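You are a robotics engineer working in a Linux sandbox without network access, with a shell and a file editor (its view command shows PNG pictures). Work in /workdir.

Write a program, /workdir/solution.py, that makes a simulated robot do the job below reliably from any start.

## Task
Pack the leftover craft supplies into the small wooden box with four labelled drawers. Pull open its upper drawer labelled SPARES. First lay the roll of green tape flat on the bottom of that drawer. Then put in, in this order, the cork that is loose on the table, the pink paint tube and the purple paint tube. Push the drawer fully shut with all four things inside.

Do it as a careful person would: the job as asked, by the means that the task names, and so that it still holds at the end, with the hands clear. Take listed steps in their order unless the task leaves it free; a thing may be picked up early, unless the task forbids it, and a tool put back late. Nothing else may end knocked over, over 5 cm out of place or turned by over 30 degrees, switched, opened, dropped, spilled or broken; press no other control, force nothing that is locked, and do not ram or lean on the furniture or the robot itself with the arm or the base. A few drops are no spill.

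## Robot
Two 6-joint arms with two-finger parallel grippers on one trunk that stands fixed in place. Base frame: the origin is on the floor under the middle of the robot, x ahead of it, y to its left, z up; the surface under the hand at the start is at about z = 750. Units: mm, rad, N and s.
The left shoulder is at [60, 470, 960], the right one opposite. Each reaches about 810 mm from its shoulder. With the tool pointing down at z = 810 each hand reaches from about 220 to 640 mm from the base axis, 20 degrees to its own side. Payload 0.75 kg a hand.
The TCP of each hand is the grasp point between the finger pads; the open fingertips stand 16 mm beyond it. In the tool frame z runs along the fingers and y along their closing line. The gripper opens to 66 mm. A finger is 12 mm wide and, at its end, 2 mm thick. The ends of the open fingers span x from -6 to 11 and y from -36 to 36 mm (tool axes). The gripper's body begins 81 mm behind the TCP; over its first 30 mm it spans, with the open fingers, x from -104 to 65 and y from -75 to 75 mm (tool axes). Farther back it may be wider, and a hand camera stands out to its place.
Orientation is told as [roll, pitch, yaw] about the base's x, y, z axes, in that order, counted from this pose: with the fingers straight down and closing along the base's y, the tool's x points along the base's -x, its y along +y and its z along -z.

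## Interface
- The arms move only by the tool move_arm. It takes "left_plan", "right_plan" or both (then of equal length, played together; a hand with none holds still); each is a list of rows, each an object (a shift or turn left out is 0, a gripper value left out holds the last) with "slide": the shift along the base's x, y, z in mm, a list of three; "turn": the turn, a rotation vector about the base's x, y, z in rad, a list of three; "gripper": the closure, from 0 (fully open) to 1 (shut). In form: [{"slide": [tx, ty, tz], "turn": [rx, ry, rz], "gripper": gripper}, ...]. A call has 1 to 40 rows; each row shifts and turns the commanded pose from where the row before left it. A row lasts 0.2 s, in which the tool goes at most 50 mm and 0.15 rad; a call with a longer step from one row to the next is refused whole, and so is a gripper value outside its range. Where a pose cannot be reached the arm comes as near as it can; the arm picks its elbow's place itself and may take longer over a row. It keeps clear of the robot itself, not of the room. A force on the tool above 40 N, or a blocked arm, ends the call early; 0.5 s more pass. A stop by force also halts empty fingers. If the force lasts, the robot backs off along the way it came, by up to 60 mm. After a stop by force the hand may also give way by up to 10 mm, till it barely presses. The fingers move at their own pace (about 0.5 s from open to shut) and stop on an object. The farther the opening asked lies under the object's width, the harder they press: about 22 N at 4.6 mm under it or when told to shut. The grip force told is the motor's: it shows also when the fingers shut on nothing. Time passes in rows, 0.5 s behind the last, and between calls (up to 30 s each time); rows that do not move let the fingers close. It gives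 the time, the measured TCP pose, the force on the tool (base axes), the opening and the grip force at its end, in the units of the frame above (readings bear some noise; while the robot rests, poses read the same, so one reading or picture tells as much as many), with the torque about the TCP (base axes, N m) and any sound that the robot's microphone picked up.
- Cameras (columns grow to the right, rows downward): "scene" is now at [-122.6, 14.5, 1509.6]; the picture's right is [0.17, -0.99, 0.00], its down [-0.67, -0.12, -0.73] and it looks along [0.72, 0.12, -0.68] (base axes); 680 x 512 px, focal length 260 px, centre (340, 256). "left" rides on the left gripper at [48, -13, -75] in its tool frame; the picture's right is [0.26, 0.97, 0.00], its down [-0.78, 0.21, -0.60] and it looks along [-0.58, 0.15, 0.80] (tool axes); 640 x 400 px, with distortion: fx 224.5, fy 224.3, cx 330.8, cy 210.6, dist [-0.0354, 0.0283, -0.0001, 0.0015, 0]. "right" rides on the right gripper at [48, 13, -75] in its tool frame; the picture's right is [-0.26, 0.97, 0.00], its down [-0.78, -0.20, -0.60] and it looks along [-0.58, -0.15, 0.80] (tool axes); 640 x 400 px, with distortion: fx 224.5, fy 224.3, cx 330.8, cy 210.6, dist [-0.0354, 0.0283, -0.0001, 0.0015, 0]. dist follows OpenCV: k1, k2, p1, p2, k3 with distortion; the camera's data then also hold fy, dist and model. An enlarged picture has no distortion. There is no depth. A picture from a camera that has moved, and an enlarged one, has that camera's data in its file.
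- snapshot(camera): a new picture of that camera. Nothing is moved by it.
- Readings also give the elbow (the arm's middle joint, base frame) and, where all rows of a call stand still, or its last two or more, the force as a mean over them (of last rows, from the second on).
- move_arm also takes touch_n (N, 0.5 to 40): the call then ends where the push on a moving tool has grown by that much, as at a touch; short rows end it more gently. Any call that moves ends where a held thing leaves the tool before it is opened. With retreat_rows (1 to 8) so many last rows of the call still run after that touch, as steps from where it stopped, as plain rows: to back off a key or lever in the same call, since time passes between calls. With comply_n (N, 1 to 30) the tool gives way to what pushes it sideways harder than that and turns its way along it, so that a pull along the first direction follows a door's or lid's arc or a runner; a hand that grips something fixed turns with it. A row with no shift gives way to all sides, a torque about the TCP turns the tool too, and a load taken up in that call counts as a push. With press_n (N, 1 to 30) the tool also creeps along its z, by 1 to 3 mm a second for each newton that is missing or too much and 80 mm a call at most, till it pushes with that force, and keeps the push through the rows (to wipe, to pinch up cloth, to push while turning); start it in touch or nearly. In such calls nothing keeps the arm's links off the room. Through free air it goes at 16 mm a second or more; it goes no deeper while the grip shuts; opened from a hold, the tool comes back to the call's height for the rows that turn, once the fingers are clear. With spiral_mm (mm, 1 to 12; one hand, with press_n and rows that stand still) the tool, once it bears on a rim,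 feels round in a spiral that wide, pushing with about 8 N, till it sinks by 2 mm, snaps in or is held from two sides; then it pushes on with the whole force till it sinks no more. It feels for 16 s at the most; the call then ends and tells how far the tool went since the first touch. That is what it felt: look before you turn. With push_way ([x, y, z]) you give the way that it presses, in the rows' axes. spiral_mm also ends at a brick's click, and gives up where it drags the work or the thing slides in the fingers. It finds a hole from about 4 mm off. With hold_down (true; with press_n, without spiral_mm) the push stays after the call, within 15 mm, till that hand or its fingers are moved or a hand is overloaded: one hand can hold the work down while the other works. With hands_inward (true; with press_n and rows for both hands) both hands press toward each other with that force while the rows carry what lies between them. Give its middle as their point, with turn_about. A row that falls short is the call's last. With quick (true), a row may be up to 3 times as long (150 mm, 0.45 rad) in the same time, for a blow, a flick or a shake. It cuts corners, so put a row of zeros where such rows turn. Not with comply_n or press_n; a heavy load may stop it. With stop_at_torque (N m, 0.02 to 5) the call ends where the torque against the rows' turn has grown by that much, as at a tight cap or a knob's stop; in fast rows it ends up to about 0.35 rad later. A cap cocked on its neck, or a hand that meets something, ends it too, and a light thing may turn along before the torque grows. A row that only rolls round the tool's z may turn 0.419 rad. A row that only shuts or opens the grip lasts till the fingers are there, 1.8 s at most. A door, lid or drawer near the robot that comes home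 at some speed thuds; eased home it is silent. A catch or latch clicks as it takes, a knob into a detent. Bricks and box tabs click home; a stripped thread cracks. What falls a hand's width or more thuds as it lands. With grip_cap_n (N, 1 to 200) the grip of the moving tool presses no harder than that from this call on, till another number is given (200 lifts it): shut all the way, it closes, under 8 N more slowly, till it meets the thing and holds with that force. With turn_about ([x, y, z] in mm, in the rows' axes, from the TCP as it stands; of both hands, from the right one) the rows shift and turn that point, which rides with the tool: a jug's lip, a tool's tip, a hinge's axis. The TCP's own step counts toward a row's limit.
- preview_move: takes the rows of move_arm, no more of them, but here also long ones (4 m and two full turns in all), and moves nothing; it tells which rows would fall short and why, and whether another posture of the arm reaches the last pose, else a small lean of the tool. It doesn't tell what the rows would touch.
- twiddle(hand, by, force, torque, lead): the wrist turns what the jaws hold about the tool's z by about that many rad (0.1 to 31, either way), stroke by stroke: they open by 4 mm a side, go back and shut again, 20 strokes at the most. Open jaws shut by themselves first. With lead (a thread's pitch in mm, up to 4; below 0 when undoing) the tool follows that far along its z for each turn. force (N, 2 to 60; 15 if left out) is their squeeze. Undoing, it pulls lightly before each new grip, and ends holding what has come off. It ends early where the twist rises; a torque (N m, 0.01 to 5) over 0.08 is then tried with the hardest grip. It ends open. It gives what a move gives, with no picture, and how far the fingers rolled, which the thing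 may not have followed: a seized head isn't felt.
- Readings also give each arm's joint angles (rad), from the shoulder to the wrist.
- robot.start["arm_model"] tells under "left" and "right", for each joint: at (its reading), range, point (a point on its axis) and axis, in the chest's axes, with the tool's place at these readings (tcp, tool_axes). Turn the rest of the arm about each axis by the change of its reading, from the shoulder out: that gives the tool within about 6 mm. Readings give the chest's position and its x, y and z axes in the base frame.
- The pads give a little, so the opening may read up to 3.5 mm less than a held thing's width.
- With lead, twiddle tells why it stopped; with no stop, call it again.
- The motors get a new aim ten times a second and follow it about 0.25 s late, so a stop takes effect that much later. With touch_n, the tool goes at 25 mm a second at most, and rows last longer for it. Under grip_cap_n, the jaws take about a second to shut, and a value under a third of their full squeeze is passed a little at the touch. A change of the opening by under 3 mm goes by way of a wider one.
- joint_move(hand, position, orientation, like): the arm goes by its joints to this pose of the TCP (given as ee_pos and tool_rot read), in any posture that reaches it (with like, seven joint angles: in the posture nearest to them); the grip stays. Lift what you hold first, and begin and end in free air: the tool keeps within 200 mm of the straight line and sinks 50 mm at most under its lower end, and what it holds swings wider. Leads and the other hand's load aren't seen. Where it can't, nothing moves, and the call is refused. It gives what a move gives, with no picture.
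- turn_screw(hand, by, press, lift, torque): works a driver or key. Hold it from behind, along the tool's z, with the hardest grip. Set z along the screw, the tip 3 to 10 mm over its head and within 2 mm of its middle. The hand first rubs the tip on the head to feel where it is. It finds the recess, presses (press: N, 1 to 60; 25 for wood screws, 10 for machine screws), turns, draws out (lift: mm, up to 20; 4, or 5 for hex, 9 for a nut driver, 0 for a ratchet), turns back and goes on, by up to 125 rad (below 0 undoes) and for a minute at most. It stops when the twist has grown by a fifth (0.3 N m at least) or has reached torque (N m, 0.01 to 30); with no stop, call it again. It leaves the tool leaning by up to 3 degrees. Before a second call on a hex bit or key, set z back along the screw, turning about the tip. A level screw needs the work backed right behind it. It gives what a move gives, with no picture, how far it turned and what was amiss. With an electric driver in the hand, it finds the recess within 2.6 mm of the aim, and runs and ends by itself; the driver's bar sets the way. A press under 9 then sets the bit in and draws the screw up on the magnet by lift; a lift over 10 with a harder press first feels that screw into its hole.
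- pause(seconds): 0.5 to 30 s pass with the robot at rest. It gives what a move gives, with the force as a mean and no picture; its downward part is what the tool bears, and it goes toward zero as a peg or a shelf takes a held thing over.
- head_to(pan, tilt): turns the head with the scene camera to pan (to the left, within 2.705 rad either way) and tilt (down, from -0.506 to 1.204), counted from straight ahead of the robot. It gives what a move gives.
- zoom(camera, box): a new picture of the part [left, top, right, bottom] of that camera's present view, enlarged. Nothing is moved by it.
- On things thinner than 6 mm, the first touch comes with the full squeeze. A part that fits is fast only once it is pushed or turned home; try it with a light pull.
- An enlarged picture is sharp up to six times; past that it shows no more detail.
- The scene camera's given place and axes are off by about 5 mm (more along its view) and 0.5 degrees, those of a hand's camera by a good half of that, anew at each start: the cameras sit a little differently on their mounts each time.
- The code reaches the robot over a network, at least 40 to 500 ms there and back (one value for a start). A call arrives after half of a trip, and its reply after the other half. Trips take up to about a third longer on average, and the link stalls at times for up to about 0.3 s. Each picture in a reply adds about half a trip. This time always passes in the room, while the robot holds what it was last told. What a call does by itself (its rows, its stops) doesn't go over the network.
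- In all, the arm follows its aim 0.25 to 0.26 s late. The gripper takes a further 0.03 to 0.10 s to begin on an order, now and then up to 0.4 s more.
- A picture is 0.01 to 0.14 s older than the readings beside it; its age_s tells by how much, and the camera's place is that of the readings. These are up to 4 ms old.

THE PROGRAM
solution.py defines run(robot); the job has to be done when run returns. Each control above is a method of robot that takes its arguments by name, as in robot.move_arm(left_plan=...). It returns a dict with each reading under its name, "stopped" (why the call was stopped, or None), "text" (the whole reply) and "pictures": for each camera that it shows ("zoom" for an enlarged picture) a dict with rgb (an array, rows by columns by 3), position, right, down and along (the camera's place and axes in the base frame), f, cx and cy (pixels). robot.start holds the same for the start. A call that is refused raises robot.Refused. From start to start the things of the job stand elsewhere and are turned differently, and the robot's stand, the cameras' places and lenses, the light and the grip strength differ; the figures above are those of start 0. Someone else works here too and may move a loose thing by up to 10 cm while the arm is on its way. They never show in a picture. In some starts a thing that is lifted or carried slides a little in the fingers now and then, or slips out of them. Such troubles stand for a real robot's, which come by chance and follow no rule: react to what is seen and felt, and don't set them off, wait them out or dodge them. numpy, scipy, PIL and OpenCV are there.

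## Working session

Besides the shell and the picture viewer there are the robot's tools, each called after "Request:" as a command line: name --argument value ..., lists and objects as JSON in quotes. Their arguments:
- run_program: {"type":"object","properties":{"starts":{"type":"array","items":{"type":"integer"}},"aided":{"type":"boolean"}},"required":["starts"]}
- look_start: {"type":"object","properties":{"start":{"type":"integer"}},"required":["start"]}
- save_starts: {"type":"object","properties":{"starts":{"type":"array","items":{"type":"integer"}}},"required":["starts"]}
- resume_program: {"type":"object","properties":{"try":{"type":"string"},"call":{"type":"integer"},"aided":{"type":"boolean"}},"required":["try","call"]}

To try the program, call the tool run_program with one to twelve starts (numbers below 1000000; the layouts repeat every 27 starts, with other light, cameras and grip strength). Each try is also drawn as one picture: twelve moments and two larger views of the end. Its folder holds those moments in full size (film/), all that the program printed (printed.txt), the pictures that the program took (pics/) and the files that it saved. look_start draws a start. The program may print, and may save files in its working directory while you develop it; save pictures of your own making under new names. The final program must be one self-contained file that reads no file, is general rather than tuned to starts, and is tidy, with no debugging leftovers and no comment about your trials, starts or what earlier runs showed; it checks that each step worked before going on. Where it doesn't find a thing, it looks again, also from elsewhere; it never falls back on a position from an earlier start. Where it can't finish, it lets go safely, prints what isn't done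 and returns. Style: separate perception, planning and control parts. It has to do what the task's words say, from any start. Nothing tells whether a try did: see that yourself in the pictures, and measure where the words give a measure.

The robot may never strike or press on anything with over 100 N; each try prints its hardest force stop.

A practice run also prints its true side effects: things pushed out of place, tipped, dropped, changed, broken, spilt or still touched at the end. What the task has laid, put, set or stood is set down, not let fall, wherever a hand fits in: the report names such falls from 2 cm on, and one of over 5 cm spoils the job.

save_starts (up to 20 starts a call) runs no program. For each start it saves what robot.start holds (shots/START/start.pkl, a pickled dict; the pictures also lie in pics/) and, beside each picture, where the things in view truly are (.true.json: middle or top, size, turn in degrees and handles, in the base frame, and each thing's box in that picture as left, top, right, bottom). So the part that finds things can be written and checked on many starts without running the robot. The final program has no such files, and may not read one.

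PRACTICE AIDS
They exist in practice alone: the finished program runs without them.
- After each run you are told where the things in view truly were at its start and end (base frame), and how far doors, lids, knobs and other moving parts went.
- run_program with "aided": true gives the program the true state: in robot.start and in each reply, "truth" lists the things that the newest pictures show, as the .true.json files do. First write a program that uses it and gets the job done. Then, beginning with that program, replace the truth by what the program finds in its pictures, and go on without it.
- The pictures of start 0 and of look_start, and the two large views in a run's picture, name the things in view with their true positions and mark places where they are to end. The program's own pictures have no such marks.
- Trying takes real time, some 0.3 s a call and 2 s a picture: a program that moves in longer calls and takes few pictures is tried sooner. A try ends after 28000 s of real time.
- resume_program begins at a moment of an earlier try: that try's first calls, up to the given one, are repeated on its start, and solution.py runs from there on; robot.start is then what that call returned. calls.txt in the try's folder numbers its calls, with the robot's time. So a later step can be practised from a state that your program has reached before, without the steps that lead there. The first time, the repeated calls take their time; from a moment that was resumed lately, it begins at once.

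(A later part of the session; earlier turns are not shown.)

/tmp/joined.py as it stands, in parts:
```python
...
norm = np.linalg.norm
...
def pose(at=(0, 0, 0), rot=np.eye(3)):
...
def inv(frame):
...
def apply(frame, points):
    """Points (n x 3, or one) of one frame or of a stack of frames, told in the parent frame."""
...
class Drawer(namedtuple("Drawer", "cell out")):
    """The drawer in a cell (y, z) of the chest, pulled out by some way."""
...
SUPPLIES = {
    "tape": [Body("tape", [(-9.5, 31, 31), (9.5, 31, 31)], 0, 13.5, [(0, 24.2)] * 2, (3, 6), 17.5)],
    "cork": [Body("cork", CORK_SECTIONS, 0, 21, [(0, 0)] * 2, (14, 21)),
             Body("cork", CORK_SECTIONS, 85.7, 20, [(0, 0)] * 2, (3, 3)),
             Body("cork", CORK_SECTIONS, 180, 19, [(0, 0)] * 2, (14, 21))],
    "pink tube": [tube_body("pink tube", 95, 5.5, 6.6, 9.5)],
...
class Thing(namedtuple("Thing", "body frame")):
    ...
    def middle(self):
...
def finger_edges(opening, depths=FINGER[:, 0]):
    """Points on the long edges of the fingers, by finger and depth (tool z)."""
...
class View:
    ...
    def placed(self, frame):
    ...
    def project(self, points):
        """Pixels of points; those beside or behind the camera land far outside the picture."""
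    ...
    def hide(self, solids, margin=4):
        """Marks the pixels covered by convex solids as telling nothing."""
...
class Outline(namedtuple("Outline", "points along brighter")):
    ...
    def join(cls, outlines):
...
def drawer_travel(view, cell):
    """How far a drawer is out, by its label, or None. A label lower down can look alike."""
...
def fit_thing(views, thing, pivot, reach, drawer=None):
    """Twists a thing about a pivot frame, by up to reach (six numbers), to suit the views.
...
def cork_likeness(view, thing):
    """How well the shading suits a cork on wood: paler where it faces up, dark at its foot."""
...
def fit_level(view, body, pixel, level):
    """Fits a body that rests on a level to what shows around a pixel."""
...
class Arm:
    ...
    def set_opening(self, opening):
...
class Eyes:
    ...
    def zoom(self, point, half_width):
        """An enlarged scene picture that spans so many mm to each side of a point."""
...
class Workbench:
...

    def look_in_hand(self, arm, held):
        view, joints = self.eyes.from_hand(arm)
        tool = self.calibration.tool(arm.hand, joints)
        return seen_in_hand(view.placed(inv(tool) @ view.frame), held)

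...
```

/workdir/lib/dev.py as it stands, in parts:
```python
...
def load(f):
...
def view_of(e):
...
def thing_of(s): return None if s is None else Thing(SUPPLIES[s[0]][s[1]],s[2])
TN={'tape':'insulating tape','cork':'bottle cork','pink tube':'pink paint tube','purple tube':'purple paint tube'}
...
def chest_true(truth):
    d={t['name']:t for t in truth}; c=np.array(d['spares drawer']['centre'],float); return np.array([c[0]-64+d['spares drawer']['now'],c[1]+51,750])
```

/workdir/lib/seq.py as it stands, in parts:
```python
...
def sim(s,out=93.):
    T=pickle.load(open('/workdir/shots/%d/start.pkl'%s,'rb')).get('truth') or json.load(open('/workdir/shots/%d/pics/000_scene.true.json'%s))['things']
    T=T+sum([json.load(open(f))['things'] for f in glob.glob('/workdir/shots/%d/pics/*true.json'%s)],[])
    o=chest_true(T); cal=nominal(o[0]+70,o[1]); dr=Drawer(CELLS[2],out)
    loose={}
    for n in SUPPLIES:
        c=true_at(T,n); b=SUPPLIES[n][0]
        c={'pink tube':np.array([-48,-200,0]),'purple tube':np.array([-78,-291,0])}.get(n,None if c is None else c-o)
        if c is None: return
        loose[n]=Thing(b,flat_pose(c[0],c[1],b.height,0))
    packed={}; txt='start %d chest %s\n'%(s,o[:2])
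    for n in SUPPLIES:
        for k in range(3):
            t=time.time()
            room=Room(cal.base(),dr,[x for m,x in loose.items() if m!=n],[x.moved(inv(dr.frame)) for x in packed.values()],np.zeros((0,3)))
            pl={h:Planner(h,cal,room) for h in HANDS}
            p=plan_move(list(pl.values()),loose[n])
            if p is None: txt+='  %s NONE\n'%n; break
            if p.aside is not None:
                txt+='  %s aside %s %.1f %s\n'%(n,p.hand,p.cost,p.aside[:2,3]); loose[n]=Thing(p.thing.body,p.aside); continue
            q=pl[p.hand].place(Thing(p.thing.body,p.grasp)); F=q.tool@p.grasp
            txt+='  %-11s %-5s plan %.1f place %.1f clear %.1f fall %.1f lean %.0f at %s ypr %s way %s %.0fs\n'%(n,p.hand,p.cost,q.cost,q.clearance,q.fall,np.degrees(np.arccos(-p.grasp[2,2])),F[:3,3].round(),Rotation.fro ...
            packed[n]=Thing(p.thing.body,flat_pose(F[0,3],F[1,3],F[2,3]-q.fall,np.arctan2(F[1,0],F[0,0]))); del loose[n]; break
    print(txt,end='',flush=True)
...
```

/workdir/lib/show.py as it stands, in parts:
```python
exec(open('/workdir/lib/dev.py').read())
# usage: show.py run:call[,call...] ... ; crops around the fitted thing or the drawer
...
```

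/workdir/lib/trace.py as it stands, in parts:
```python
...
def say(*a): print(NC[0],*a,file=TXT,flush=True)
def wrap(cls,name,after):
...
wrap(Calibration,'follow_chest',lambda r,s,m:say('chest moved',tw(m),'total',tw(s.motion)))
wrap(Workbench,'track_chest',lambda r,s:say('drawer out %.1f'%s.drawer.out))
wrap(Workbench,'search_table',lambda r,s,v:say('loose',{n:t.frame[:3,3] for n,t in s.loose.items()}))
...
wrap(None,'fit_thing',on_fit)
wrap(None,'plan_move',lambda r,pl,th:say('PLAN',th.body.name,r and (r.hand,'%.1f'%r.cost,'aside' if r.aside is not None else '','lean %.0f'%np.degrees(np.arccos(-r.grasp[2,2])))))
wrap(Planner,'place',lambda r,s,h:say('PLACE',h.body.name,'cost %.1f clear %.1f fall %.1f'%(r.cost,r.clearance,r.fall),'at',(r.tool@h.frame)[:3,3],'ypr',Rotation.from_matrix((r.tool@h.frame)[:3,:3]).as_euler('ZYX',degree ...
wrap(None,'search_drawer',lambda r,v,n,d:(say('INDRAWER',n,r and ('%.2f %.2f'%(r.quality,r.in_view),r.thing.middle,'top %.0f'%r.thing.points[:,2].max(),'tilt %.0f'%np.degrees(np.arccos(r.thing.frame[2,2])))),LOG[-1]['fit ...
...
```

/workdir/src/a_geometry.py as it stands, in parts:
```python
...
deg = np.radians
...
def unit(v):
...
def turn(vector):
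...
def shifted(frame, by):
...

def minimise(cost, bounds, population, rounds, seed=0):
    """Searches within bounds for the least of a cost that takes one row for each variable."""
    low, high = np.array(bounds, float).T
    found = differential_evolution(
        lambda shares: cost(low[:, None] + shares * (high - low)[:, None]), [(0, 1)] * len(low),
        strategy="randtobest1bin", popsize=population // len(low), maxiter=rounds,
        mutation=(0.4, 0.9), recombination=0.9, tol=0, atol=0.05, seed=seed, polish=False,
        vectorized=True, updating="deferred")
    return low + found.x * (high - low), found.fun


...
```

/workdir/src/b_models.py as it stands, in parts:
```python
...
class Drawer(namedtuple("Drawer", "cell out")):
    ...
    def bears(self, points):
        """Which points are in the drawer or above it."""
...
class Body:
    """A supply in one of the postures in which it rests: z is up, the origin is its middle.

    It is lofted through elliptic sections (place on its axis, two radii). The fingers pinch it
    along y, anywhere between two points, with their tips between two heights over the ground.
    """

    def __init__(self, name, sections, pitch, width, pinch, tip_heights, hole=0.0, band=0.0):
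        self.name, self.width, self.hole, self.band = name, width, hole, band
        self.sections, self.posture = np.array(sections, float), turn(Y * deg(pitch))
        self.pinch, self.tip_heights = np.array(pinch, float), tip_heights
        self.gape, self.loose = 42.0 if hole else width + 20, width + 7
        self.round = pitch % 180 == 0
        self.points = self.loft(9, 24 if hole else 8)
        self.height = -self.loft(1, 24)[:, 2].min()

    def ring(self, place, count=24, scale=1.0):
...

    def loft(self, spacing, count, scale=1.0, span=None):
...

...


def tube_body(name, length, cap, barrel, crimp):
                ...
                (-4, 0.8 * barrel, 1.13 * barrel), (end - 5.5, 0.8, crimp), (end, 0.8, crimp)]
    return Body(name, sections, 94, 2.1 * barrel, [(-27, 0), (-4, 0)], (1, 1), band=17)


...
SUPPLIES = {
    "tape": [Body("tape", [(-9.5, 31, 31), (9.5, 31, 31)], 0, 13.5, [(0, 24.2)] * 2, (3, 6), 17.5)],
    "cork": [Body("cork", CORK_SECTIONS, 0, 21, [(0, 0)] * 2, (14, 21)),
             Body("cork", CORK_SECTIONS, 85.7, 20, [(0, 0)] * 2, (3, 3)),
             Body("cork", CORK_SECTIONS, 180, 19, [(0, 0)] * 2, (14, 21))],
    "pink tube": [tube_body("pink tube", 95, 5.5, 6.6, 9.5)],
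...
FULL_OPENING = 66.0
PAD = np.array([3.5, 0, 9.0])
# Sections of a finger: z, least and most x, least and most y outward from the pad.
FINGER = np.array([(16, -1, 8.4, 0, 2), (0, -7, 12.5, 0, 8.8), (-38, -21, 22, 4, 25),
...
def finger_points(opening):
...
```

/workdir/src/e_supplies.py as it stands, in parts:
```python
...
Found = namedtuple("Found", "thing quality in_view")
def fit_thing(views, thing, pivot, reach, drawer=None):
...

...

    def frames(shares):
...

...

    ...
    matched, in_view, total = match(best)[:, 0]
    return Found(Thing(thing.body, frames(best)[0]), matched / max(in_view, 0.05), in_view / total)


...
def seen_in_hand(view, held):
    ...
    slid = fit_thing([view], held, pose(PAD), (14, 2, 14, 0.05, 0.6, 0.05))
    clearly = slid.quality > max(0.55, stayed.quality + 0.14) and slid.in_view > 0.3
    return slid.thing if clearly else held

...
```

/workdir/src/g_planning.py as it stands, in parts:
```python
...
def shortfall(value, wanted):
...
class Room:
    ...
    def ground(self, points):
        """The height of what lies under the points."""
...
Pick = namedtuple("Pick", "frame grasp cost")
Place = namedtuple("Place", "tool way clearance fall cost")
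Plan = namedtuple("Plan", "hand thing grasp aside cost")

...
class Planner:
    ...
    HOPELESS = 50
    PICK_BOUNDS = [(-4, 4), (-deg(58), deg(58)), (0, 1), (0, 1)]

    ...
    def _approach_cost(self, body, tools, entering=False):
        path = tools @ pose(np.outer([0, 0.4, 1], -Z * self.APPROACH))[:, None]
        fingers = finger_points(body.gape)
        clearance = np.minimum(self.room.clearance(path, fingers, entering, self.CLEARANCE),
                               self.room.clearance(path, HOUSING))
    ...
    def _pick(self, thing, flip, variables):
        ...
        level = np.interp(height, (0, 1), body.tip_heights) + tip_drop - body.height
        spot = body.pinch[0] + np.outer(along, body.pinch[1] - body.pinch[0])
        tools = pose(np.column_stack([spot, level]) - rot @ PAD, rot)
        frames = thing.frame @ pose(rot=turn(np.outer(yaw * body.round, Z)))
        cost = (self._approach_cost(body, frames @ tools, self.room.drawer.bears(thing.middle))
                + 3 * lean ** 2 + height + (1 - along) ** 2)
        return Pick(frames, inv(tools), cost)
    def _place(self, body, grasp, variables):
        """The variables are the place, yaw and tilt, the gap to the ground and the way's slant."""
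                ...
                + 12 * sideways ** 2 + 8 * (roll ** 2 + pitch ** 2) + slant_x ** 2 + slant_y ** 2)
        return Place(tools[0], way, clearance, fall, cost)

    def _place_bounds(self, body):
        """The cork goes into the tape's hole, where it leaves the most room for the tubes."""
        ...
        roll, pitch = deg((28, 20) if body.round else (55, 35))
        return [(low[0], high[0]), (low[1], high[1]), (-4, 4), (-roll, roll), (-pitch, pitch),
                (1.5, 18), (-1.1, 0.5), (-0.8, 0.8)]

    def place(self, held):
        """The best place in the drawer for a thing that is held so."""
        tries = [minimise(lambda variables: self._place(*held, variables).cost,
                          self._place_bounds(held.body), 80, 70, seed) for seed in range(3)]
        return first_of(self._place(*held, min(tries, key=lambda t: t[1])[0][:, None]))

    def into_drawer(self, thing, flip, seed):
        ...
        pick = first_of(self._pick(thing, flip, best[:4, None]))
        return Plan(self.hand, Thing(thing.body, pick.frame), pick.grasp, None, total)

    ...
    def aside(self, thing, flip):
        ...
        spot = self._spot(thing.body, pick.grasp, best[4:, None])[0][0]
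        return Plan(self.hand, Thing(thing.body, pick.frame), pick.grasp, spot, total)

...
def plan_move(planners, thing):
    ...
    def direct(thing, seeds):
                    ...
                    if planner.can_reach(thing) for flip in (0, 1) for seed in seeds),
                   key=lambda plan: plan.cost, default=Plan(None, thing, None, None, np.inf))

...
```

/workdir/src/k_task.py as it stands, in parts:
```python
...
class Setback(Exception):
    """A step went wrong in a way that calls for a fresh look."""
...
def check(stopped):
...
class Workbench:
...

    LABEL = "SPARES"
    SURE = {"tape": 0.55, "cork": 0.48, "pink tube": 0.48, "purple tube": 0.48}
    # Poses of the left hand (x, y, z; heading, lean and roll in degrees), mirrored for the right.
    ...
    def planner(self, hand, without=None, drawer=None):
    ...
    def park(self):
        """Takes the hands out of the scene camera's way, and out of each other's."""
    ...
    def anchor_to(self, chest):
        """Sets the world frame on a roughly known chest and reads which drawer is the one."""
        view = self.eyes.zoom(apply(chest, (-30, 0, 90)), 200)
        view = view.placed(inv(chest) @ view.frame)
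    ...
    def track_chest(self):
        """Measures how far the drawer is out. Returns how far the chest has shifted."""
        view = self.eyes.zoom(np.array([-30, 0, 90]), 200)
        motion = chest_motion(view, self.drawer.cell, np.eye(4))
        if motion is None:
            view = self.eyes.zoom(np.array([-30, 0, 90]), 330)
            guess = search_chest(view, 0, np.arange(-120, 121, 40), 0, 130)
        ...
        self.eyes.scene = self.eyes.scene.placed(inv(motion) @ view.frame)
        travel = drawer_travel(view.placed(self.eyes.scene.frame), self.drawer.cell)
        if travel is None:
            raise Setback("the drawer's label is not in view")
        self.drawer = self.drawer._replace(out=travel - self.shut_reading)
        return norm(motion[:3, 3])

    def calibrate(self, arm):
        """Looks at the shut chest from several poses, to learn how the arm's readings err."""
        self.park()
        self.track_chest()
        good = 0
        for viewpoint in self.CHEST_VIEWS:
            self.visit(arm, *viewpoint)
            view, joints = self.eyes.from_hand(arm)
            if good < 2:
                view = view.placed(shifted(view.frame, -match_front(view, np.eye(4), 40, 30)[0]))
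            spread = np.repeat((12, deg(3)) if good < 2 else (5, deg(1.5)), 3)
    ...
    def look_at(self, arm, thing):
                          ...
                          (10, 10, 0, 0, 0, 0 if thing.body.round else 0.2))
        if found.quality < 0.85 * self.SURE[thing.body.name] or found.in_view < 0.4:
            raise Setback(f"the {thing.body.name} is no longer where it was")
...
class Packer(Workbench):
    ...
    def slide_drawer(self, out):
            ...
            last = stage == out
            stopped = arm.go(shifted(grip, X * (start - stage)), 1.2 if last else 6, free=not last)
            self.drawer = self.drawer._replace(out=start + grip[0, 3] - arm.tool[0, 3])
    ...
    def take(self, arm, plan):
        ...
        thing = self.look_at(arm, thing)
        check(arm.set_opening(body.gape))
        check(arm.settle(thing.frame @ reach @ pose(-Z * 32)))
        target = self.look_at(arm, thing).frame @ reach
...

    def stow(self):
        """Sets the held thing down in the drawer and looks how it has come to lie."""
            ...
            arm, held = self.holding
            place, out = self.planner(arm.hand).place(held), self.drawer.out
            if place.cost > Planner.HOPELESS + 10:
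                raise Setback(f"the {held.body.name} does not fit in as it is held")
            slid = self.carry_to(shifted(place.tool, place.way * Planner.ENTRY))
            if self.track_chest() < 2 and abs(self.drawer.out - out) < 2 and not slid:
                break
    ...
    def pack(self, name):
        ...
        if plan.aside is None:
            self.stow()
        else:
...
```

View /workdir/view/show.png

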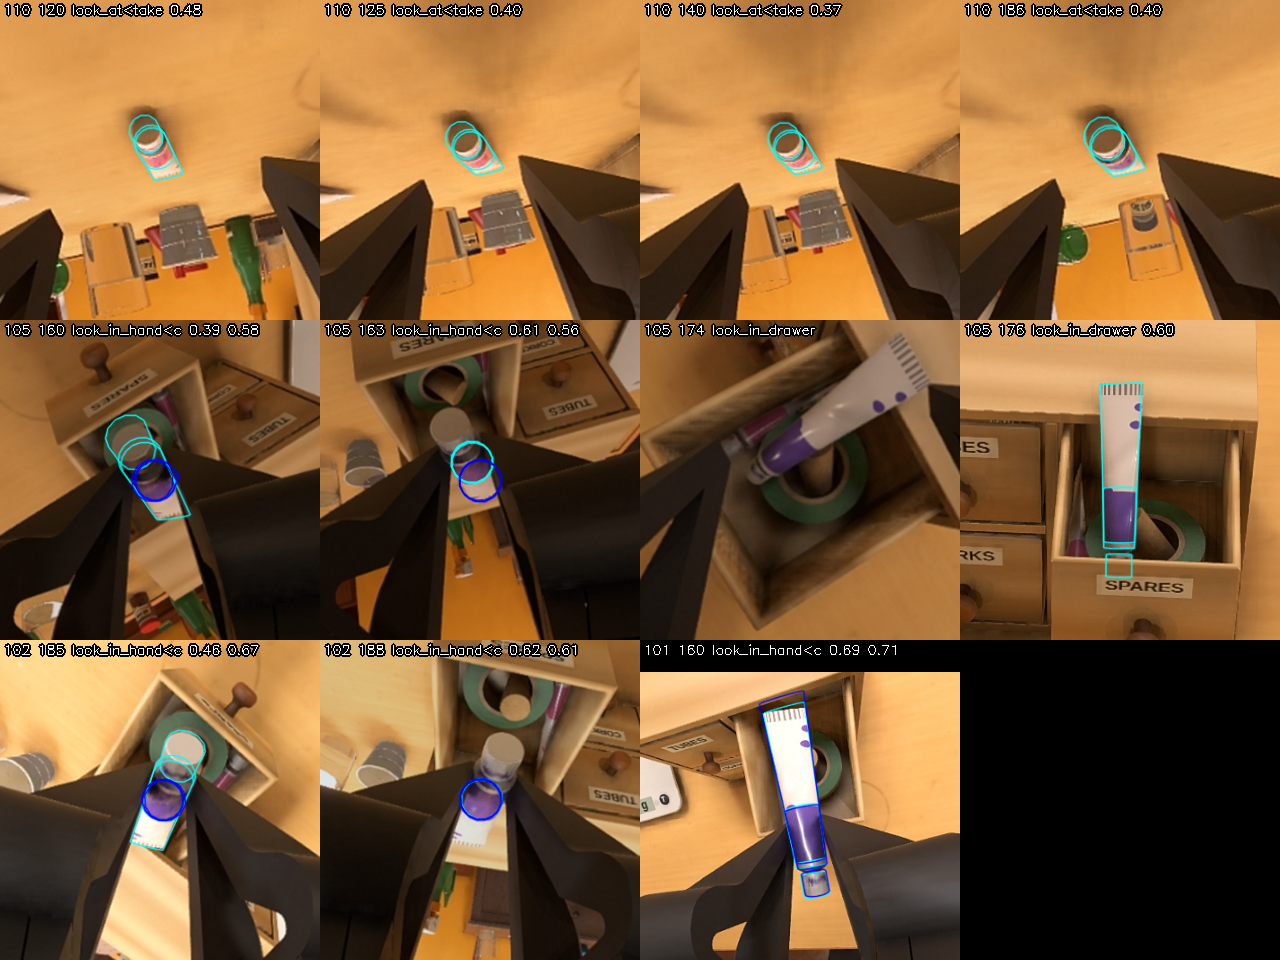

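```bash
cd /workdir && cat > lib/slips.py <<'E'
exec(open('/workdir/lib/dev.py').read())
for f in sorted(glob.glob(f'/workdir/runs/{sys.argv[1]}/log.pkl')):
    L=pickle.load(open(f,'rb')); out=[]
    for e in L:
        if 'look_in_hand' not in e['tag'] or not e['truth']: continue
        tr={t['name']:t for t in e['truth'] if 'centre' in t}; th=thing_of(e['fits'][0][0]); name=th.body.name
        if TN[name] not in tr or 'spares drawer' not in tr: out.append(name[:4]+' ?'); continue
        tool=e['tools'][e['cam']]; dr=Drawer(*e['drawer'])
        w=lambda n: apply(inv(tool),np.array(tr[n]['centre'])-np.array(tr['spares drawer']['centre'])+np.array([64-dr.out,-51,117]))
        s='%s %d %s'%(name[:4],e['n'],(w(TN[name])-th.middle).round().astype(int))
        if TN[name]+' cap' in tr: s+=' cap%s'%((w(TN[name]+' cap')-apply(th.frame,th.body.posture@[0,0,-44])).round().astype(int))
        out.append(s+' %.2f/%.2f'%(e['fits'][0][2],e['fits'][-1][2]))
    print(f.split('/')[-2][9:],' | '.join(out).replace('  ',' ').replace('[ ','['))
E
python lib/slips.py '01[68]_*' | cut -c1-330
```

```text
10 tape 66 [2 2 -1] 0.80/0.81 | cork 98 [-1 1 2] 0.82/0.82 | pink 129 [-3 0 4] cap[-3 1 4] 0.46/0.47 | purp 160 [-3 1 4] cap[-2 1 3] 0.41/0.38
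12 tape 67 [0 -3 -1] 0.87/0.87 | cork 98 [0 0 2] 0.89/0.87 | cork 120 [-1 -2 -1] 0.83/0.69 | pink 151 [1 -1 1] cap[2 -1 2] 0.81/0.77 | purp 184 [-1 -1 1] cap[-2 -2 1] 0.68/0.76
23 tape 67 [-1 1 0] 0.81/0.81 | cork 99 [2 1 -1] 0.86/0.85 | pink 146 [4 -2 1] cap[3 -4 1] 0.72/0.71 | pink 170 [-3 0 3] cap[-2 1 2] 0.48/0.49 | purp 200 [4 -2 1] cap[3 -4 1] 0.73/0.75 | purp 223 [-2 0 2] cap[-1 1 1] 0.39/0.53
8 tape 64 [2 1 0] 0.84/0.84 | cork 96 [1 2 -1] 0.73/0.68 | pink 126 [3 -1 2] cap[2 -1 2] 0.87/0.88 | purp 160 [3 1 4] cap[2 0 3] 0.82/0.82 | purp 184 [3 2 2] cap[2 2 2] 0.77/0.76 | purp 209 [2 1 1] cap[1 3 2] 0.79/0.71 | purp 233 [5 0 2] cap[4 -1 1] 0.74/0.70 | purp 257 [5 1 1] cap[3 0 2] 0.73/0.69 | purp 281 [3 1 1] cap[2 2 1] 
100 tape 66 [1 0 0] 0.83/0.82 | cork 96 [1 0 0] 0.72/0.61 | pink 127 [-2 0 4] cap[-2 0 4] 0.47/0.48 | purp 157 [-3 -1 3] cap[-1 0 2] 0.63/0.64 | purp 180 [-1 -1 2] cap[0 -1 2] 0.39/0.46
101 tape 66 [0 1 1] 0.95/0.95 | cork 97 [-1 1 -3] 0.76/0.65 | pink 129 [-2 1 4] cap[-2 1 4] 0.45/0.44 | purp 160 [3 0 2] cap[2 -1 2] 0.69/0.71 | purp 163 [44 42 35] cap[43 41 36] 0.78/0.76 | purp 186 [1 0 3] cap[0 -1 2] 0.67/0.69
102 tape 67 [-2 3 1] 0.83/0.83 | cork 99 [4 0 -8] 0.78/0.66 | pink 130 [-3 -2 4] cap[-3 -1 3] 0.44/0.44 | purp 161 [-2 -3 2] cap[-1 -4 1] 0.64/0.64 | purp 185 [-2 -1 1] cap[-2 -2 1] 0.46/0.67 | purp 188 [-4 -1 -8] cap[12 1 8] 0.62/0.61
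103 tape 66 [0 1 1] 0.89/0.91 | cork 99 [-1 3 -2] 0.79/0.63 | pink 129 [-4 -1 3] cap[-3 0 3] 0.41/0.45 | purp 160 [-3 0 2] cap[-2 0 1] 0.41/0.53
104 tape 67 [-2 0 0] 0.94/0.94 | cork 98 [2 0 -1] 0.74/0.71 | pink 129 [-2 -1 1] cap[-2 -3 1] 0.64/0.64 | pink 153 [-2 -1 3] cap[-2 0 3] 0.45/0.45 | purp 183 [2 1 0] cap[2 1 1] 0.73/0.76 | purp 207 [-1 -1 2] cap[-1 0 2] 0.45/0.57
105 tape 67 [1 1 0] 0.91/0.94 | cork 98 [1 1 0] 0.84/0.73 | pink 128 [1 0 0] cap[0 -1 1] 0.75/0.81 | purp 160 [-3 0 3] cap[-3 0 2] 0.39/0.58 | purp 163 [-4 -1 -5] cap[10 -3 6] 0.61/0.56
106 tape 67 [1 1 3] 0.94/0.93 | cork 99 [0 0 0] 0.85/0.84 | pink 130 [1 -1 2] cap[0 -2 1] 0.79/0.80 | purp 162 [3 -1 1] cap[2 -1 0] 0.65/0.67
107 tape 65 [-1 1 2] 0.78/0.78 | cork 96 [0 2 1] 0.78/0.78 | pink 126 [2 -1 2] cap[2 -1 1] 0.79/0.70 | purp 158 [-2 1 2] cap[-1 1 2] 0.47/0.45
108 tape 67 [-3 1 0] 0.86/0.86 | cork 99 [1 1 -1] 0.71/0.68 | pink 129 [-4 -1 3] cap[-3 -1 3] 0.46/0.49 | purp 159 [-2 0 1] cap[-1 0 1] 0.64/0.64 | purp 183 [0 -1 -1] cap[1 -1 -1] 0.42/0.43
109 tape 67 [-3 2 0] 0.96/0.96 | cork 99 [-1 0 1] 0.80/0.68 | pink 130 [2 1 2] cap[1 0 2] 0.81/0.81 | purp 162 [2 1 1] cap[1 0 0] 0.65/0.68
110 tape 68 [1 1 -1] 0.81/0.81 | cork 101 [0  1 -12] 0.78/0.83 | pink 162 [-2 0 4] cap[-2 0 4] 0.46/0.47 | purp 534 [-2 0 3] cap[-1 1 2] 0.50/0.52
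116 tape 67 [2 0 0] 0.82/0.82 | cork 97 [0 2 -1] 0.83/0.63 | pink 128 [4 1 0] cap[4 0 1] 0.71/0.69 | purp 159 [-4 2 2] cap[-3 1 2] 0.46/0.52
```

```bash
cd /workdir && grep -E "^(159|160|161|162) " runs/018_start101/trace.txt | cut -c1-150; grep -E "^(8[5-9]|9[0-9]|10[0-9]|11[0-5]) " runs/018_start110/trace.txt | grep -vE "search|fit_camera|chest moved" | cut -c1-150; python lib/show.py 018_start110:88,93,101 018_start102:86,91,99 018_start101:161 018_start103:99
```

```text
159 travel<carry_to r 21 [-111.4  -60.2  233.5] err [10.1 -5.6 -2.5] 3.3 F [-14.9, -21.2, -5.2] w 15.5 el 1.06 
160   fit look_in_hand<carry_to purple tube moved [ 1.5 -0.1 -0.5] [1.3 4.5 2.5] 0.69 0.68
160   fit look_in_hand<carry_to purple tube moved [ 1.9  0.1 -1.2] [-0.1 12.   2.1] 0.71 0.77
161   fit_camera track_chest<stow ('0.94', array([-0.1, -0. , -0. ]))
161 chest moved [-0.1 -0.  -0.  -0.  -0.  -0.1] total [-0.2  0.6 -0.  -0.   0.  -0.3]
161 drawer out 27.8
161 PLACE purple tube cost 97.3 clear -2.2 fall 16.9 at [ 37.4 -42.9 135.8] ypr [25.4  1.5 -0. ] way [-0.2 -0.1  1. ]
161 RETREAT the purple tube does not fit in as it is held
162 travel<carry_to r 13 [-166.   -32.5   60.7] err [2.2 0.5 1.8] 0.8 F [2.3, 4.6, 5.6] w 15.5 el 1.62 
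85 loose {'purple tube': array([ -78.6, -292. ,    5.9]), 'pink tube': array([ -49.6, -200.4,    5. ]), 'cork': array([-78.5, 198. ,   9.5])}
85 PLAN cork ('left', '20.7', '', 'lean 49')
86 travel<take l 20 [-121.   179.4   55.6] err [-5.8 -2.6 -0.1] 1.5 F [1.1, -1.9, 4.8] w 66.2 el 1.93 
87 take<pack opening 66.0 -> 66.2 tcp [-126.6  177.1   54.2]
88   fit look_at<take cork moved [0.  0.5 0. ] [0.  0.  5.3] 0.76 1.00
89 take<pack opening 40 -> 39.9 tcp [-127.5  177.1   52.4]
90 take<pack l 4 [-103.8  184.5   40.6] err [-3.3 -0.6  0. ] 0.9 F [-8.9, 8.9, 4.4] w 39.9 el 1.83 
91 take<pack l 1 [-103.8  184.5   40.6] err [-2.4 -0.5 -0.4] 0.6 F [-7.6, 8.1, 5.3] w 39.9 el 1.83 
92 take<pack l 1 [-103.8  184.5   40.6] err [-1.2 -0.8 -0.1] 0.3 F [-9.0, 9.1, 5.7] w 39.9 el 1.82 
93   fit look_at<take cork moved [0.1 1.3 0. ] [0.  0.  7.7] 0.74 1.00
94 take<pack l 5 [-90.6 190.7  28.9] err [-1.5  0.7 -0.8] 0.4 F [-8.5, 8.5, 6.7] w 39.9 el 1.70 
95 take<pack l 4 [-82.1 197.   19.8] err [ 0.5  0.6 -0.1] 0.3 F [-8.4, 6.5, 6.9] w 39.9 el 1.68 
97 take<pack opening 0 -> 14.8 tcp [-80.9 197.5  20. ]
98 take<pack l 5 [-94.3 188.   47.8] err [1.4 0.4 2.5] 0.3 F [9.4, -8.2, -10.4] w 14.8 el 1.70 
98 PLACE cork cost 18.5 clear 4.9 fall 14.4 at [-36.9 -52.5 136.8] ypr [-81.   14.    8.1] way [-0.2  0.2  1. ]
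100 travel<carry_to l 41 [-52.5 -30.8 232.7] err [ 0.9  2.3 -1.2] 1.0 F [-19.3, 15.2, -4.1] w 14.8 el 0.82 
101   fit look_in_hand<carry_to cork moved [ 1.3 -1.2 -1.3] [2.8 0.6 0.3] 0.78 0.54
101   fit look_in_hand<carry_to cork moved [ 0.  -0.3 -9. ] [  0.9 -32.   -2.6] 0.83 0.48
102 drawer out 93.4
103 stow<pack l 3 [-49.4 -35.5 213.7] err [-0.2  0.4 -1.5] 0.9 F [-3.0, 3.2, 2.7] w 14.8 el 0.83 
104 stow<pack l 4 [-45.1 -42.  187.7] err [0.3 0.2 0.1] 0.3 F [0.1, -0.5, 5.1] w 14.8 el 0.84 
105 stow<pack l 4 [-40.8 -48.5 161.7] err [ 0.9 -0.2 -0.4] 0.4 F [5.7, -4.4, 4.4] w 14.8 el 0.83 
106 stow<pack l 4 [-38.5 -52.  147.7] err [-0.2  0.8  1.5] 0.5 F [-19.5, 15.5, -0.4] w 14.8 el 0.83 
107 let_go<stow opening 27 -> 26.5 tcp [-38.2 -51.4 148.1]
108 stow<pack l 6 [-41.8 -47.  167.7] err [-1.3  0.2 -1. ] 0.4 F [12.9, -10.4, -5.2] w 26.5 el 0.84 
109 stow<pack l 7 [-52.5 -30.8 232.7] err [ 1.2 -0.4  3.8] 0.6 F [11.8, -9.7, -2.9] w 26.5 el 0.83 
110 look_in_drawer<stow opening 66.0 -> 65.6 tcp [-51.4 -29.9 236.2]
111 travel<look_in_drawer l 26 [-45.1 -51.  206.3] err [-1.6  0.3 -0.9] 0.9 F [2.0, -2.4, 5.5] w 65.6 el 1.01 
113 travel<park l 20 [-264.2  467.8  331. ] err [7.6 0.4 2.2] 1.0 F [11.5, 2.2, 5.0] w 65.6 el 1.83 
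114 INDRAWER cork ('0.75 0.87', array([-36. , -46.5, 111.2]), 'top 128', 'tilt 3')
115 drawer out 93.4
```

View /workdir/view/show.png

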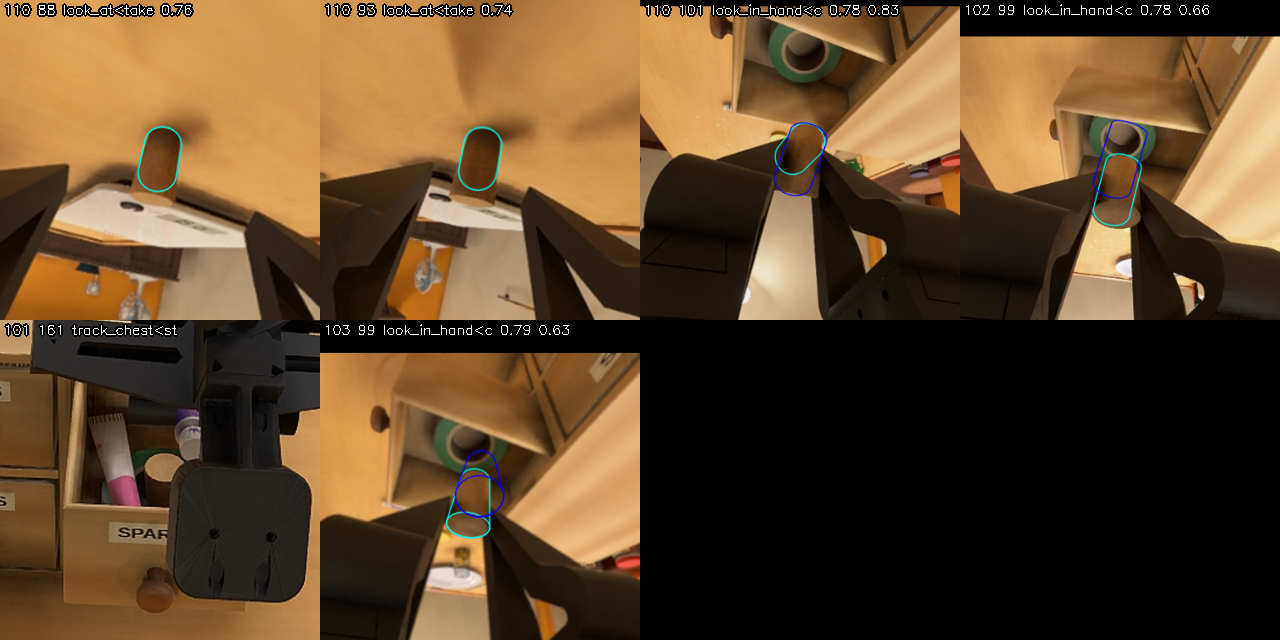

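```bash
cd /workdir && cat > /tmp/t3.py <<'E'
exec(open('/workdir/lib/dev.py').read())
ims=[]
for f in sorted(glob.glob('/workdir/runs/01[68]_*/log.pkl')):
    L=pickle.load(open(f,'rb'))
    i=next(i for i,e in enumerate(L) if 'look_at' in e['tag'] and e['fits'][0][0][0]=='cork')
    h=L[i]; th=thing_of(h['fits'][0][1]); z=L[i-2]; assert z['cam']=='zoom'
    vs=view_of(z); vh=view_of(h); vh.hide(apply(h['tools'][h['cam']],finger_edges(h['open'][h['cam']])[:, :4]).reshape(2,-1,3),3)
    px=vs.project(th.middle); s=''
    for b in SUPPLIES['cork']:
        a=fit_level(vs,b,px,0); c=fit_level(vh,b,vh.project(th.middle),0)
        t=fit_thing([vs,vh],Thing(b,pose([*th.middle[:2],b.height])),pose(th.middle),(14,14,0,0,0,0 if b.round else 3.6))
        s+=' | scene %.2f like %.2f hand %.2f both %.2f'%(a.quality*a.in_view,cork_likeness(vs,a.thing),c.quality,t.quality)
    print(f.split('/')[-2][9:],SUPPLIES['cork'].index(th.body),s)
E
python /tmp/t3.py
```

```text
10 0  | scene 0.83 like 0.20 hand 0.74 both 0.79 | scene 0.76 like 0.20 hand 0.65 both 0.68 | scene 0.69 like 0.23 hand 0.61 both 0.65
12 0  | scene 0.69 like 0.57 hand 0.57 both 0.59 | scene 0.59 like 0.40 hand 0.38 both 0.44 | scene 0.54 like 0.55 hand 0.50 both 0.50
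23 0  | scene 0.65 like 0.59 hand 0.74 both 0.64 | scene 0.60 like 0.50 hand 0.72 both 0.53 | scene 0.52 like 0.56 hand 0.62 both 0.49
8 0  | scene 0.67 like 0.52 hand 0.85 both 0.70 | scene 0.62 like 0.32 hand 0.76 both 0.54 | scene 0.57 like 0.47 hand 0.68 both 0.57
100 0  | scene 0.70 like 0.58 hand 0.63 both 0.65 | scene 0.67 like 0.42 hand 0.45 both 0.44 | scene 0.58 like 0.56 hand 0.51 both 0.52
101 0  | scene 0.70 like 0.63 hand 0.67 both 0.63 | scene 0.66 like 0.45 hand 0.59 both 0.60 | scene 0.59 like 0.63 hand 0.53 both 0.54
102 1  | scene 0.71 like 0.63 hand 0.68 both 0.65 | scene 0.71 like 0.47 hand 0.58 both 0.63 | scene 0.60 like 0.55 hand 0.55 both 0.56
103 0  | scene 0.57 like 0.58 hand 0.57 both 0.53 | scene 0.53 like 0.47 hand 0.50 both 0.41 | scene 0.49 like 0.50 hand 0.44 both 0.46
104 0  | scene 0.70 like 0.58 hand 0.68 both 0.62 | scene 0.66 like 0.50 hand 0.55 both 0.45 | scene 0.59 like 0.56 hand 0.54 both 0.50
105 0  | scene 0.77 like 0.27 hand 0.76 both 0.76 | scene 0.69 like 0.26 hand 0.68 both 0.61 | scene 0.67 like 0.22 hand 0.60 both 0.62
106 0  | scene 0.67 like 0.55 hand 0.66 both 0.65 | scene 0.60 like 0.50 hand 0.55 both 0.47 | scene 0.56 like 0.58 hand 0.52 both 0.49
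107 0  | scene 0.69 like 0.59 hand 0.76 both 0.67 | scene 0.66 like 0.44 hand 0.73 both 0.64 | scene 0.60 like 0.55 hand 0.61 both 0.60
108 0  | scene 0.68 like 0.61 hand 0.69 both 0.64 | scene 0.59 like 0.51 hand 0.53 both 0.45 | scene 0.56 like 0.58 hand 0.52 both 0.47
109 0  | scene 0.69 like 0.63 hand 0.72 both 0.65 | scene 0.64 like 0.47 hand 0.65 both 0.51 | scene 0.58 like 0.61 hand 0.55 both 0.51
110 1  | scene 0.67 like 0.59 hand 0.81 both 0.73 | scene 0.70 like 0.42 hand 0.76 both 0.70 | scene 0.58 like 0.51 hand 0.72 both 0.64
116 0  | scene 0.72 like 0.51 hand 0.80 both 0.76 | scene 0.64 like 0.33 hand 0.58 both 0.45 | scene 0.60 like 0.47 hand 0.63 both 0.57
```

```bash
cd /workdir && cat > lib/sub.py <<'E'
def sub(p,*pairs):
    p='/workdir/'+p; s=open(p).read()
    for a,b in pairs:
        assert s.count(a)==1,(p,a,s.count(a))
        s=s.replace(a,b)
    open(p,'w').write(s)
E
cat > /tmp/t4.py <<'E'
exec(open('/workdir/lib/dev.py').read())
for f in sorted(glob.glob('/workdir/runs/01[68]_*/log.pkl')):
    L=pickle.load(open(f,'rb')); last={}; s=''
    for e in L:
        tr={t['name']:np.array(t['centre']) for t in (e['truth'] or []) if 'centre' in t}
        for n,c in tr.items():
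            if 'cap' in n or 'drawer' in n and 'chest' not in n or 'spares' in n: continue
            if n in last and norm(c-last[n][0])>8 and abs(c[2]-last[n][0][2])<3 and c[2]<840 and not last[n][2]: s+=' | %s %d->%d %s %s'%(n,last[n][1],e['n'],e['tag'][:10],(c-last[n][0]).round())
            last[n]=(c,e['n'],c[2]>790 and 'chest' not in n or n in last and last[n][2])
    print(f.split('/')[-2][9:],s)
E
python /tmp/t4.py
```

```text
10  | craft stick 11->13 calibrate [  0. -22.   0.] | craft stick 19->23 calibrate [ 0. 44.  0.] | craft stick 25->27 calibrate [  0. -44.   0.]
12 
23 
8 
100 
101 
102 
103 
104  | bottle cork 53->56 look_at<ta [ 51. -56.   0.]
105 
106 
107 
108 
109 
110 
116 
```

```bash
cd /workdir && python - <<'E'
exec(open('lib/sub.py').read())
sub('src/a_geometry.py',
('''def minimise(cost, bounds, population, rounds, seed=0):''','''def minimise(cost, bounds, population, rounds, seed=0, hint=None):'''),
('''        vectorized=True, updating="deferred")''','''        vectorized=True, updating="deferred",
        x0=None if hint is None else np.clip((hint - low) / (high - low), 0.001, 0.999))'''))
sub('src/b_models.py',
('''    It is lofted through elliptic sections (place on its axis, two radii). The fingers pinch it
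    along y, anywhere between two points, with their tips between two heights over the ground.
''','''    It is lofted through elliptic sections (place on its axis, two radii). The fingers pinch it
    along y, at a point (x, y) or up to some leeway along x from it, with their tips between two
    heights over the ground.
'''),
('''    def __init__(self, name, sections, pitch, width, pinch, tip_heights, hole=0.0, band=0.0):
        self.name, self.width, self.hole, self.band = name, width, hole, band
        self.sections, self.posture = np.array(sections, float), turn(Y * deg(pitch))
        self.pinch, self.tip_heights = np.array(pinch, float), tip_heights
''','''    def __init__(self, name, sections, pitch, width, tip_heights, pinch=(0, 0), leeway=0.0,
                 hole=0.0, band=0.0):
        self.name, self.width, self.hole, self.band = name, width, hole, band
        self.sections, self.posture = np.array(sections, float), turn(Y * deg(pitch))
        self.tip_heights, self.pinch, self.leeway = tip_heights, np.array(pinch, float), leeway
'''),
('''    return Body(name, sections, 94, 2.1 * barrel, [(-27, 0), (-4, 0)], (1, 1), band=17)''',
 '''    return Body(name, sections, 94, 2.1 * barrel, (1, 1), (-4, 0), 26, band=17)'''),
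('''0, 13.5, [(0, 24.2)] * 2, (3, 6), 17.5)],''','''0, 13.5, (3, 6), (0, 24.2), hole=17.5)],'''),
('''0, 21, [(0, 0)] * 2, (14, 21)),''','''0, 21, (14, 21)),'''),
('''85.7, 20, [(0, 0)] * 2, (3, 3)),''','''85.7, 20, (3, 3)),'''),
('''180, 19, [(0, 0)] * 2, (14, 21))],''','''180, 19, (14, 21))],'''),
('''PAD = np.array([3.5, 0, 9.0])
''','''PAD, HAND_CAMERA = np.array([3.5, 0, 9.0]), np.array([48.0, 0, -75])
'''))
sub('src/e_supplies.py',
('''    return Found(Thing(thing.body, frames(best)[0]), matched / max(in_view, 0.05), in_view / total)''',
 '''    return Found(Thing(thing.body, frames(best)[0]), matched / max(in_view, 0.05),
                 in_view / max(total, 1))'''),
('''    clearly = slid.quality > max(0.55, stayed.quality + 0.14) and slid.in_view > 0.3
''','''    clearly = (slid.quality > max(0.55, stayed.quality + 0.14)
               and slid.quality * slid.in_view > max(0.2, 1.15 * stayed.quality * stayed.in_view))
'''))
sub('src/g_planning.py',
('''Place = namedtuple("Place", "tool way clearance fall cost")
Plan = namedtuple("Plan", "hand thing grasp aside cost")''',
'''Place = namedtuple("Place", "tool way fall cost")
Plan = namedtuple("Plan", "hand thing grasp hint aside cost")'''),
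('''(-deg(58), deg(58)), (0, 1), (0, 1)]''','''(-deg(58), deg(58)), (-1, 1), (0, 1)]'''),
('''        fingers = finger_points(body.gape)
''','''        fingers = finger_points(body.loose if entering else body.gape)
'''),
('''        spot = body.pinch[0] + np.outer(along, body.pinch[1] - body.pinch[0])
''','''        spot = body.pinch + np.outer(along, (body.leeway, 0))
        steepness = rot[:, 2] @ unit(HAND_CAMERA - PAD)
'''),
('''                + 3 * lean ** 2 + height + (1 - along) ** 2)''',
 '''                + 60 * shortfall(steepness, 0.65) + 3 * lean ** 2 + height
                + np.where(along < 0, 1, 8) * along ** 2)'''),
('''        return Place(tools[0], way, clearance, fall, cost)''','''        return Place(tools[0], way, fall, cost)'''),
('''        return [(low[0], high[0]), (low[1], high[1]), (-4, 4),''','''        return [(low[0], min(high[0], 5)), (low[1], high[1]), (-4, 4),'''),
('''    def place(self, held):
        """The best place in the drawer for a thing that is held so."""
        tries = [minimise(lambda variables: self._place(*held, variables).cost,
                          self._place_bounds(held.body), 80, 70, seed) for seed in range(3)]
''','''    def place(self, held, hint):
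        """The best place in the drawer for a thing that is held so."""
        tries = [minimise(lambda variables: self._place(*held, variables).cost,
                          self._place_bounds(held.body), 80, 70, seed, start)
                 for seed, start in enumerate([hint, None, None])]
'''),
('''pick.grasp, None, total)''','''pick.grasp, best[4:], None, total)'''),
('''pick.grasp, spot, total)''','''pick.grasp, None, spot, total)'''),
('''default=Plan(None, thing, None, None, np.inf))''','''default=Plan(*[None] * 5, np.inf))'''))
sub('src/k_task.py',
('''        """Measures how far the drawer is out. Returns how far the chest has shifted."""''','''        """Lets the world frame follow the chest. Returns how far that has shifted."""'''),
('''        travel = drawer_travel(view.placed(self.eyes.scene.frame), self.drawer.cell)
        if travel is None:
            raise Setback("the drawer's label is not in view")
        self.drawer = self.drawer._replace(out=travel - self.shut_reading)
        return norm(motion[:3, 3])
''','''        return norm(motion[:3, 3])

    def inspect_chest(self):
        """Measures how far the drawer is out, too, with the hands out of the way."""
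        self.park()
        shift = self.track_chest()
        travel = drawer_travel(self.eyes.zoom(self.FRONT, 200), self.drawer.cell)
        if travel is None:
            raise Setback("the drawer's label is not in view")
        self.drawer = self.drawer._replace(out=travel - self.shut_reading)
        return shift
'''),
('''    LABEL = "SPARES"
''','''    LABEL, FRONT = "SPARES", np.array([-30.0, 0, 90])
'''),
('''apply(chest, (-30, 0, 90))''','''apply(chest, self.FRONT)'''),
('''self.eyes.zoom(np.array([-30, 0, 90]), 200)''','''self.eyes.zoom(self.FRONT, 200)'''),
('''self.eyes.zoom(np.array([-30, 0, 90]), 330)''','''self.eyes.zoom(self.FRONT, 330)'''),
('''        if found.quality < 0.85 * self.SURE[thing.body.name] or found.in_view < 0.4:''',
 '''        if found.quality < (0.85 if thing.body.round else 0.65) * self.SURE[thing.body.name]:'''),
('''1.2 if last else 6''','''0.6 if last else 6'''),
('''        check(arm.set_opening(body.gape))
        check(arm.settle''','''        check(arm.set_opening(body.loose if self.drawer.bears(thing.middle) else body.gape))
        check(arm.settle'''),
('''    def stow(self):''','''    def stow(self, hint):'''),
('''            place, out = self.planner(arm.hand).place(held), self.drawer.out
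''','''            place = self.planner(arm.hand).place(held, hint)
'''),
('''            if self.track_chest() < 2 and abs(self.drawer.out - out) < 2 and not slid:''','''            if not slid and self.track_chest() < 2:'''),
('''            self.stow()''','''            self.stow(plan.hint)'''),
('''        self.park()
        if self.track_chest() > 4 and''','''        if self.inspect_chest() > 4 and'''),
('''        self.park()
        self.track_chest()
        due =''','''        self.inspect_chest()
        due ='''))
sub('lib/trace.py',
("wrap(Workbench,'track_chest'","wrap(Workbench,'inspect_chest'"),
("lambda r,s,h:say('PLACE',h.body.name,'cost %.1f clear %.1f fall %.1f'%(r.cost,r.clearance,r.fall)","lambda r,s,h,hint:say('PLACE',h.body.name,'cost %.1f fall %.1f'%(r.cost,r.fall)"),
("'lean %.0f'%np.degrees(np.arccos(-r.grasp[2,2]))","'lean %.0f'%np.degrees(np.arccos(-r.grasp[2,2])),'steep %.2f'%(unit(HAND_CAMERA-PAD)@r.grasp[:3,2])"))
sub('lib/seq.py',("place(Thing(p.thing.body,p.grasp))","place(Thing(p.thing.body,p.grasp),p.hint)"),("q.clearance","unit(HAND_CAMERA-PAD)@p.grasp[:3,2]"),("clear %.1f","steep %.2f"))
E
(OMP_NUM_THREADS=1 python lib/seq.py 2 0 23 > /tmp/o1 & OMP_NUM_THREADS=1 python lib/seq.py 10 24 12 > /tmp/o2; wait); cat /tmp/o1 /tmp/o2 | cut -c1-170
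```

```text
start 2 chest [580.  50.]
  tape        left  plan 13.7 place 12.3 steep 0.67 fall 14.9 lean 20 at [-35. -56. 118.] ypr [-79.  -5.  28.] way [-0.33  0.05] 7s
  cork        left  plan 17.5 place 15.7 steep 0.60 fall 20.0 lean 25 at [-33. -56. 130.] ypr [99. 12. -7.] way [-0.19  0.21] 5s
  pink tube   right plan 18.4 place 13.5 steep 0.41 fall 12.5 lean 38 at [-28. -32. 130.] ypr [ 4. 15. 28.] way [-0.47 -0.43] 6s
  purple tube right plan 20.7 place 15.3 steep 0.42 fall 15.6 lean 37 at [-21. -36. 134.] ypr [ 3. 14. 27.] way [-0.82 -0.38] 6s
start 0 chest [530. 100.]
  tape        left  plan 7.5 place 6.5 steep 0.93 fall 11.2 lean 7 at [-44. -48. 115.] ypr [177.  -1.  19.] way [-0.15  0.  ] 4s
  cork        left  plan 3.1 place 1.8 steep 0.99 fall 2.7 lean 18 at [-43. -50. 113.] ypr [87. -7. -5.] way [-0.09  0.31] 4s
  pink tube   right plan 21.0 place 16.9 steep 0.46 fall 14.0 lean 35 at [-23. -34. 132.] ypr [ 4. 17. 32.] way [-0.56 -0.49] 9s
  purple tube right plan 21.8 place 18.6 steep 0.48 fall 17.1 lean 33 at [-22. -35. 136.] ypr [-0. 13. 31.] way [-0.81 -0.44] 5s
start 23 chest [580. 100.]
  tape        left  plan 9.2 place 8.9 steep 0.97 fall 12.3 lean 13 at [-35. -47. 116.] ypr [-179.    1.   22.] way [-0.35 -0.  ] 3s
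  cork        left  plan 10.4 place 9.7 steep 0.87 fall 16.5 lean 2 at [-33. -49. 126.] ypr [ 92.  20. -10.] way [-0.2   0.25] 4s
  pink tube aside right 0.6 [-255.11  -43.47]
  pink tube   left  plan 10.6 place 10.1 steep 0.71 fall 15.2 lean 17 at [-44. -53. 133.] ypr [139.  17.  -1.] way [ 0. -0.] 10s
  purple tube aside right 0.6 [-255.83  -45.81]
  purple tube left  plan 13.3 place 12.7 steep 0.67 fall 15.8 lean 20 at [-23. -58. 135.] ypr [ 25.  13. -25.] way [-0.81  0.06] 10s
start 10 chest [580.  50.]
  tape        left  plan 14.0 place 12.4 steep 0.65 fall 14.9 lean 21 at [-36. -56. 118.] ypr [-79.  -3.  28.] way [-0.33  0.03] 7s
  cork        left  plan 24.0 place 14.6 steep 0.32 fall 18.9 lean 43 at [-34. -54. 129.] ypr [98. -5. -8.] way [-0.18  0.24] 17s
  pink tube   right plan 17.9 place 15.1 steep 0.97 fall 15.5 lean 43 at [-26. -35. 133.] ypr [13. 15. 13.] way [-0.5  -0.25] 6s
  purple tube right plan 19.6 place 16.2 steep 0.97 fall 16.1 lean 42 at [-24. -36. 135.] ypr [12. 14. 12.] way [-0.7  -0.31] 6s
start 24 chest [530.  50.]
  tape        left  plan 5.6 place 5.2 steep 0.70 fall 10.2 lean 18 at [-47. -56. 114.] ypr [-82.  -2.  17.] way [-0.08  0.18] 2s
  cork        left  plan 9.5 place 7.7 steep 0.61 fall 4.7 lean 25 at [-45. -57. 115.] ypr [90.  5. -1.] way [-0.05  0.36] 3s
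  pink tube   right plan 7.7 place 5.3 steep 0.97 fall 5.9 lean 41 at [-31. -37. 124.] ypr [12. 23. 12.] way [-0.28 -0.21] 2s
  purple tube right plan 9.3 place 7.6 steep 0.99 fall 10.2 lean 35 at [-24. -48. 129.] ypr [-2. 18. 13.] way [-0.58 -0.15] 5s
start 12 chest [530.   0.]
  tape        right plan 11.7 place 7.7 steep 0.99 fall 13.1 lean 35 at [-51. -48. 117.] ypr [-105.  -19.   14.] way [-0.   -0.01] 10s
  cork aside left 0.0 [-200.      0.06]
  cork        right plan 4.2 place 2.4 steep 0.78 fall 3.9 lean 11 at [-50. -50. 114.] ypr [-88.   6.  -2.] way [-0.04 -0.41] 4s
  pink tube   right plan 7.5 place 6.4 steep 0.64 fall 8.3 lean 23 at [-27. -52. 126.] ypr [-38.  23.  14.] way [-0.41 -0.04] 2s
  purple tube right plan 8.6 place 7.4 steep 0.62 fall 11.3 lean 24 at [-27. -43. 130.] ypr [11. 16. 10.] way [-0.51 -0.24] 2s
```

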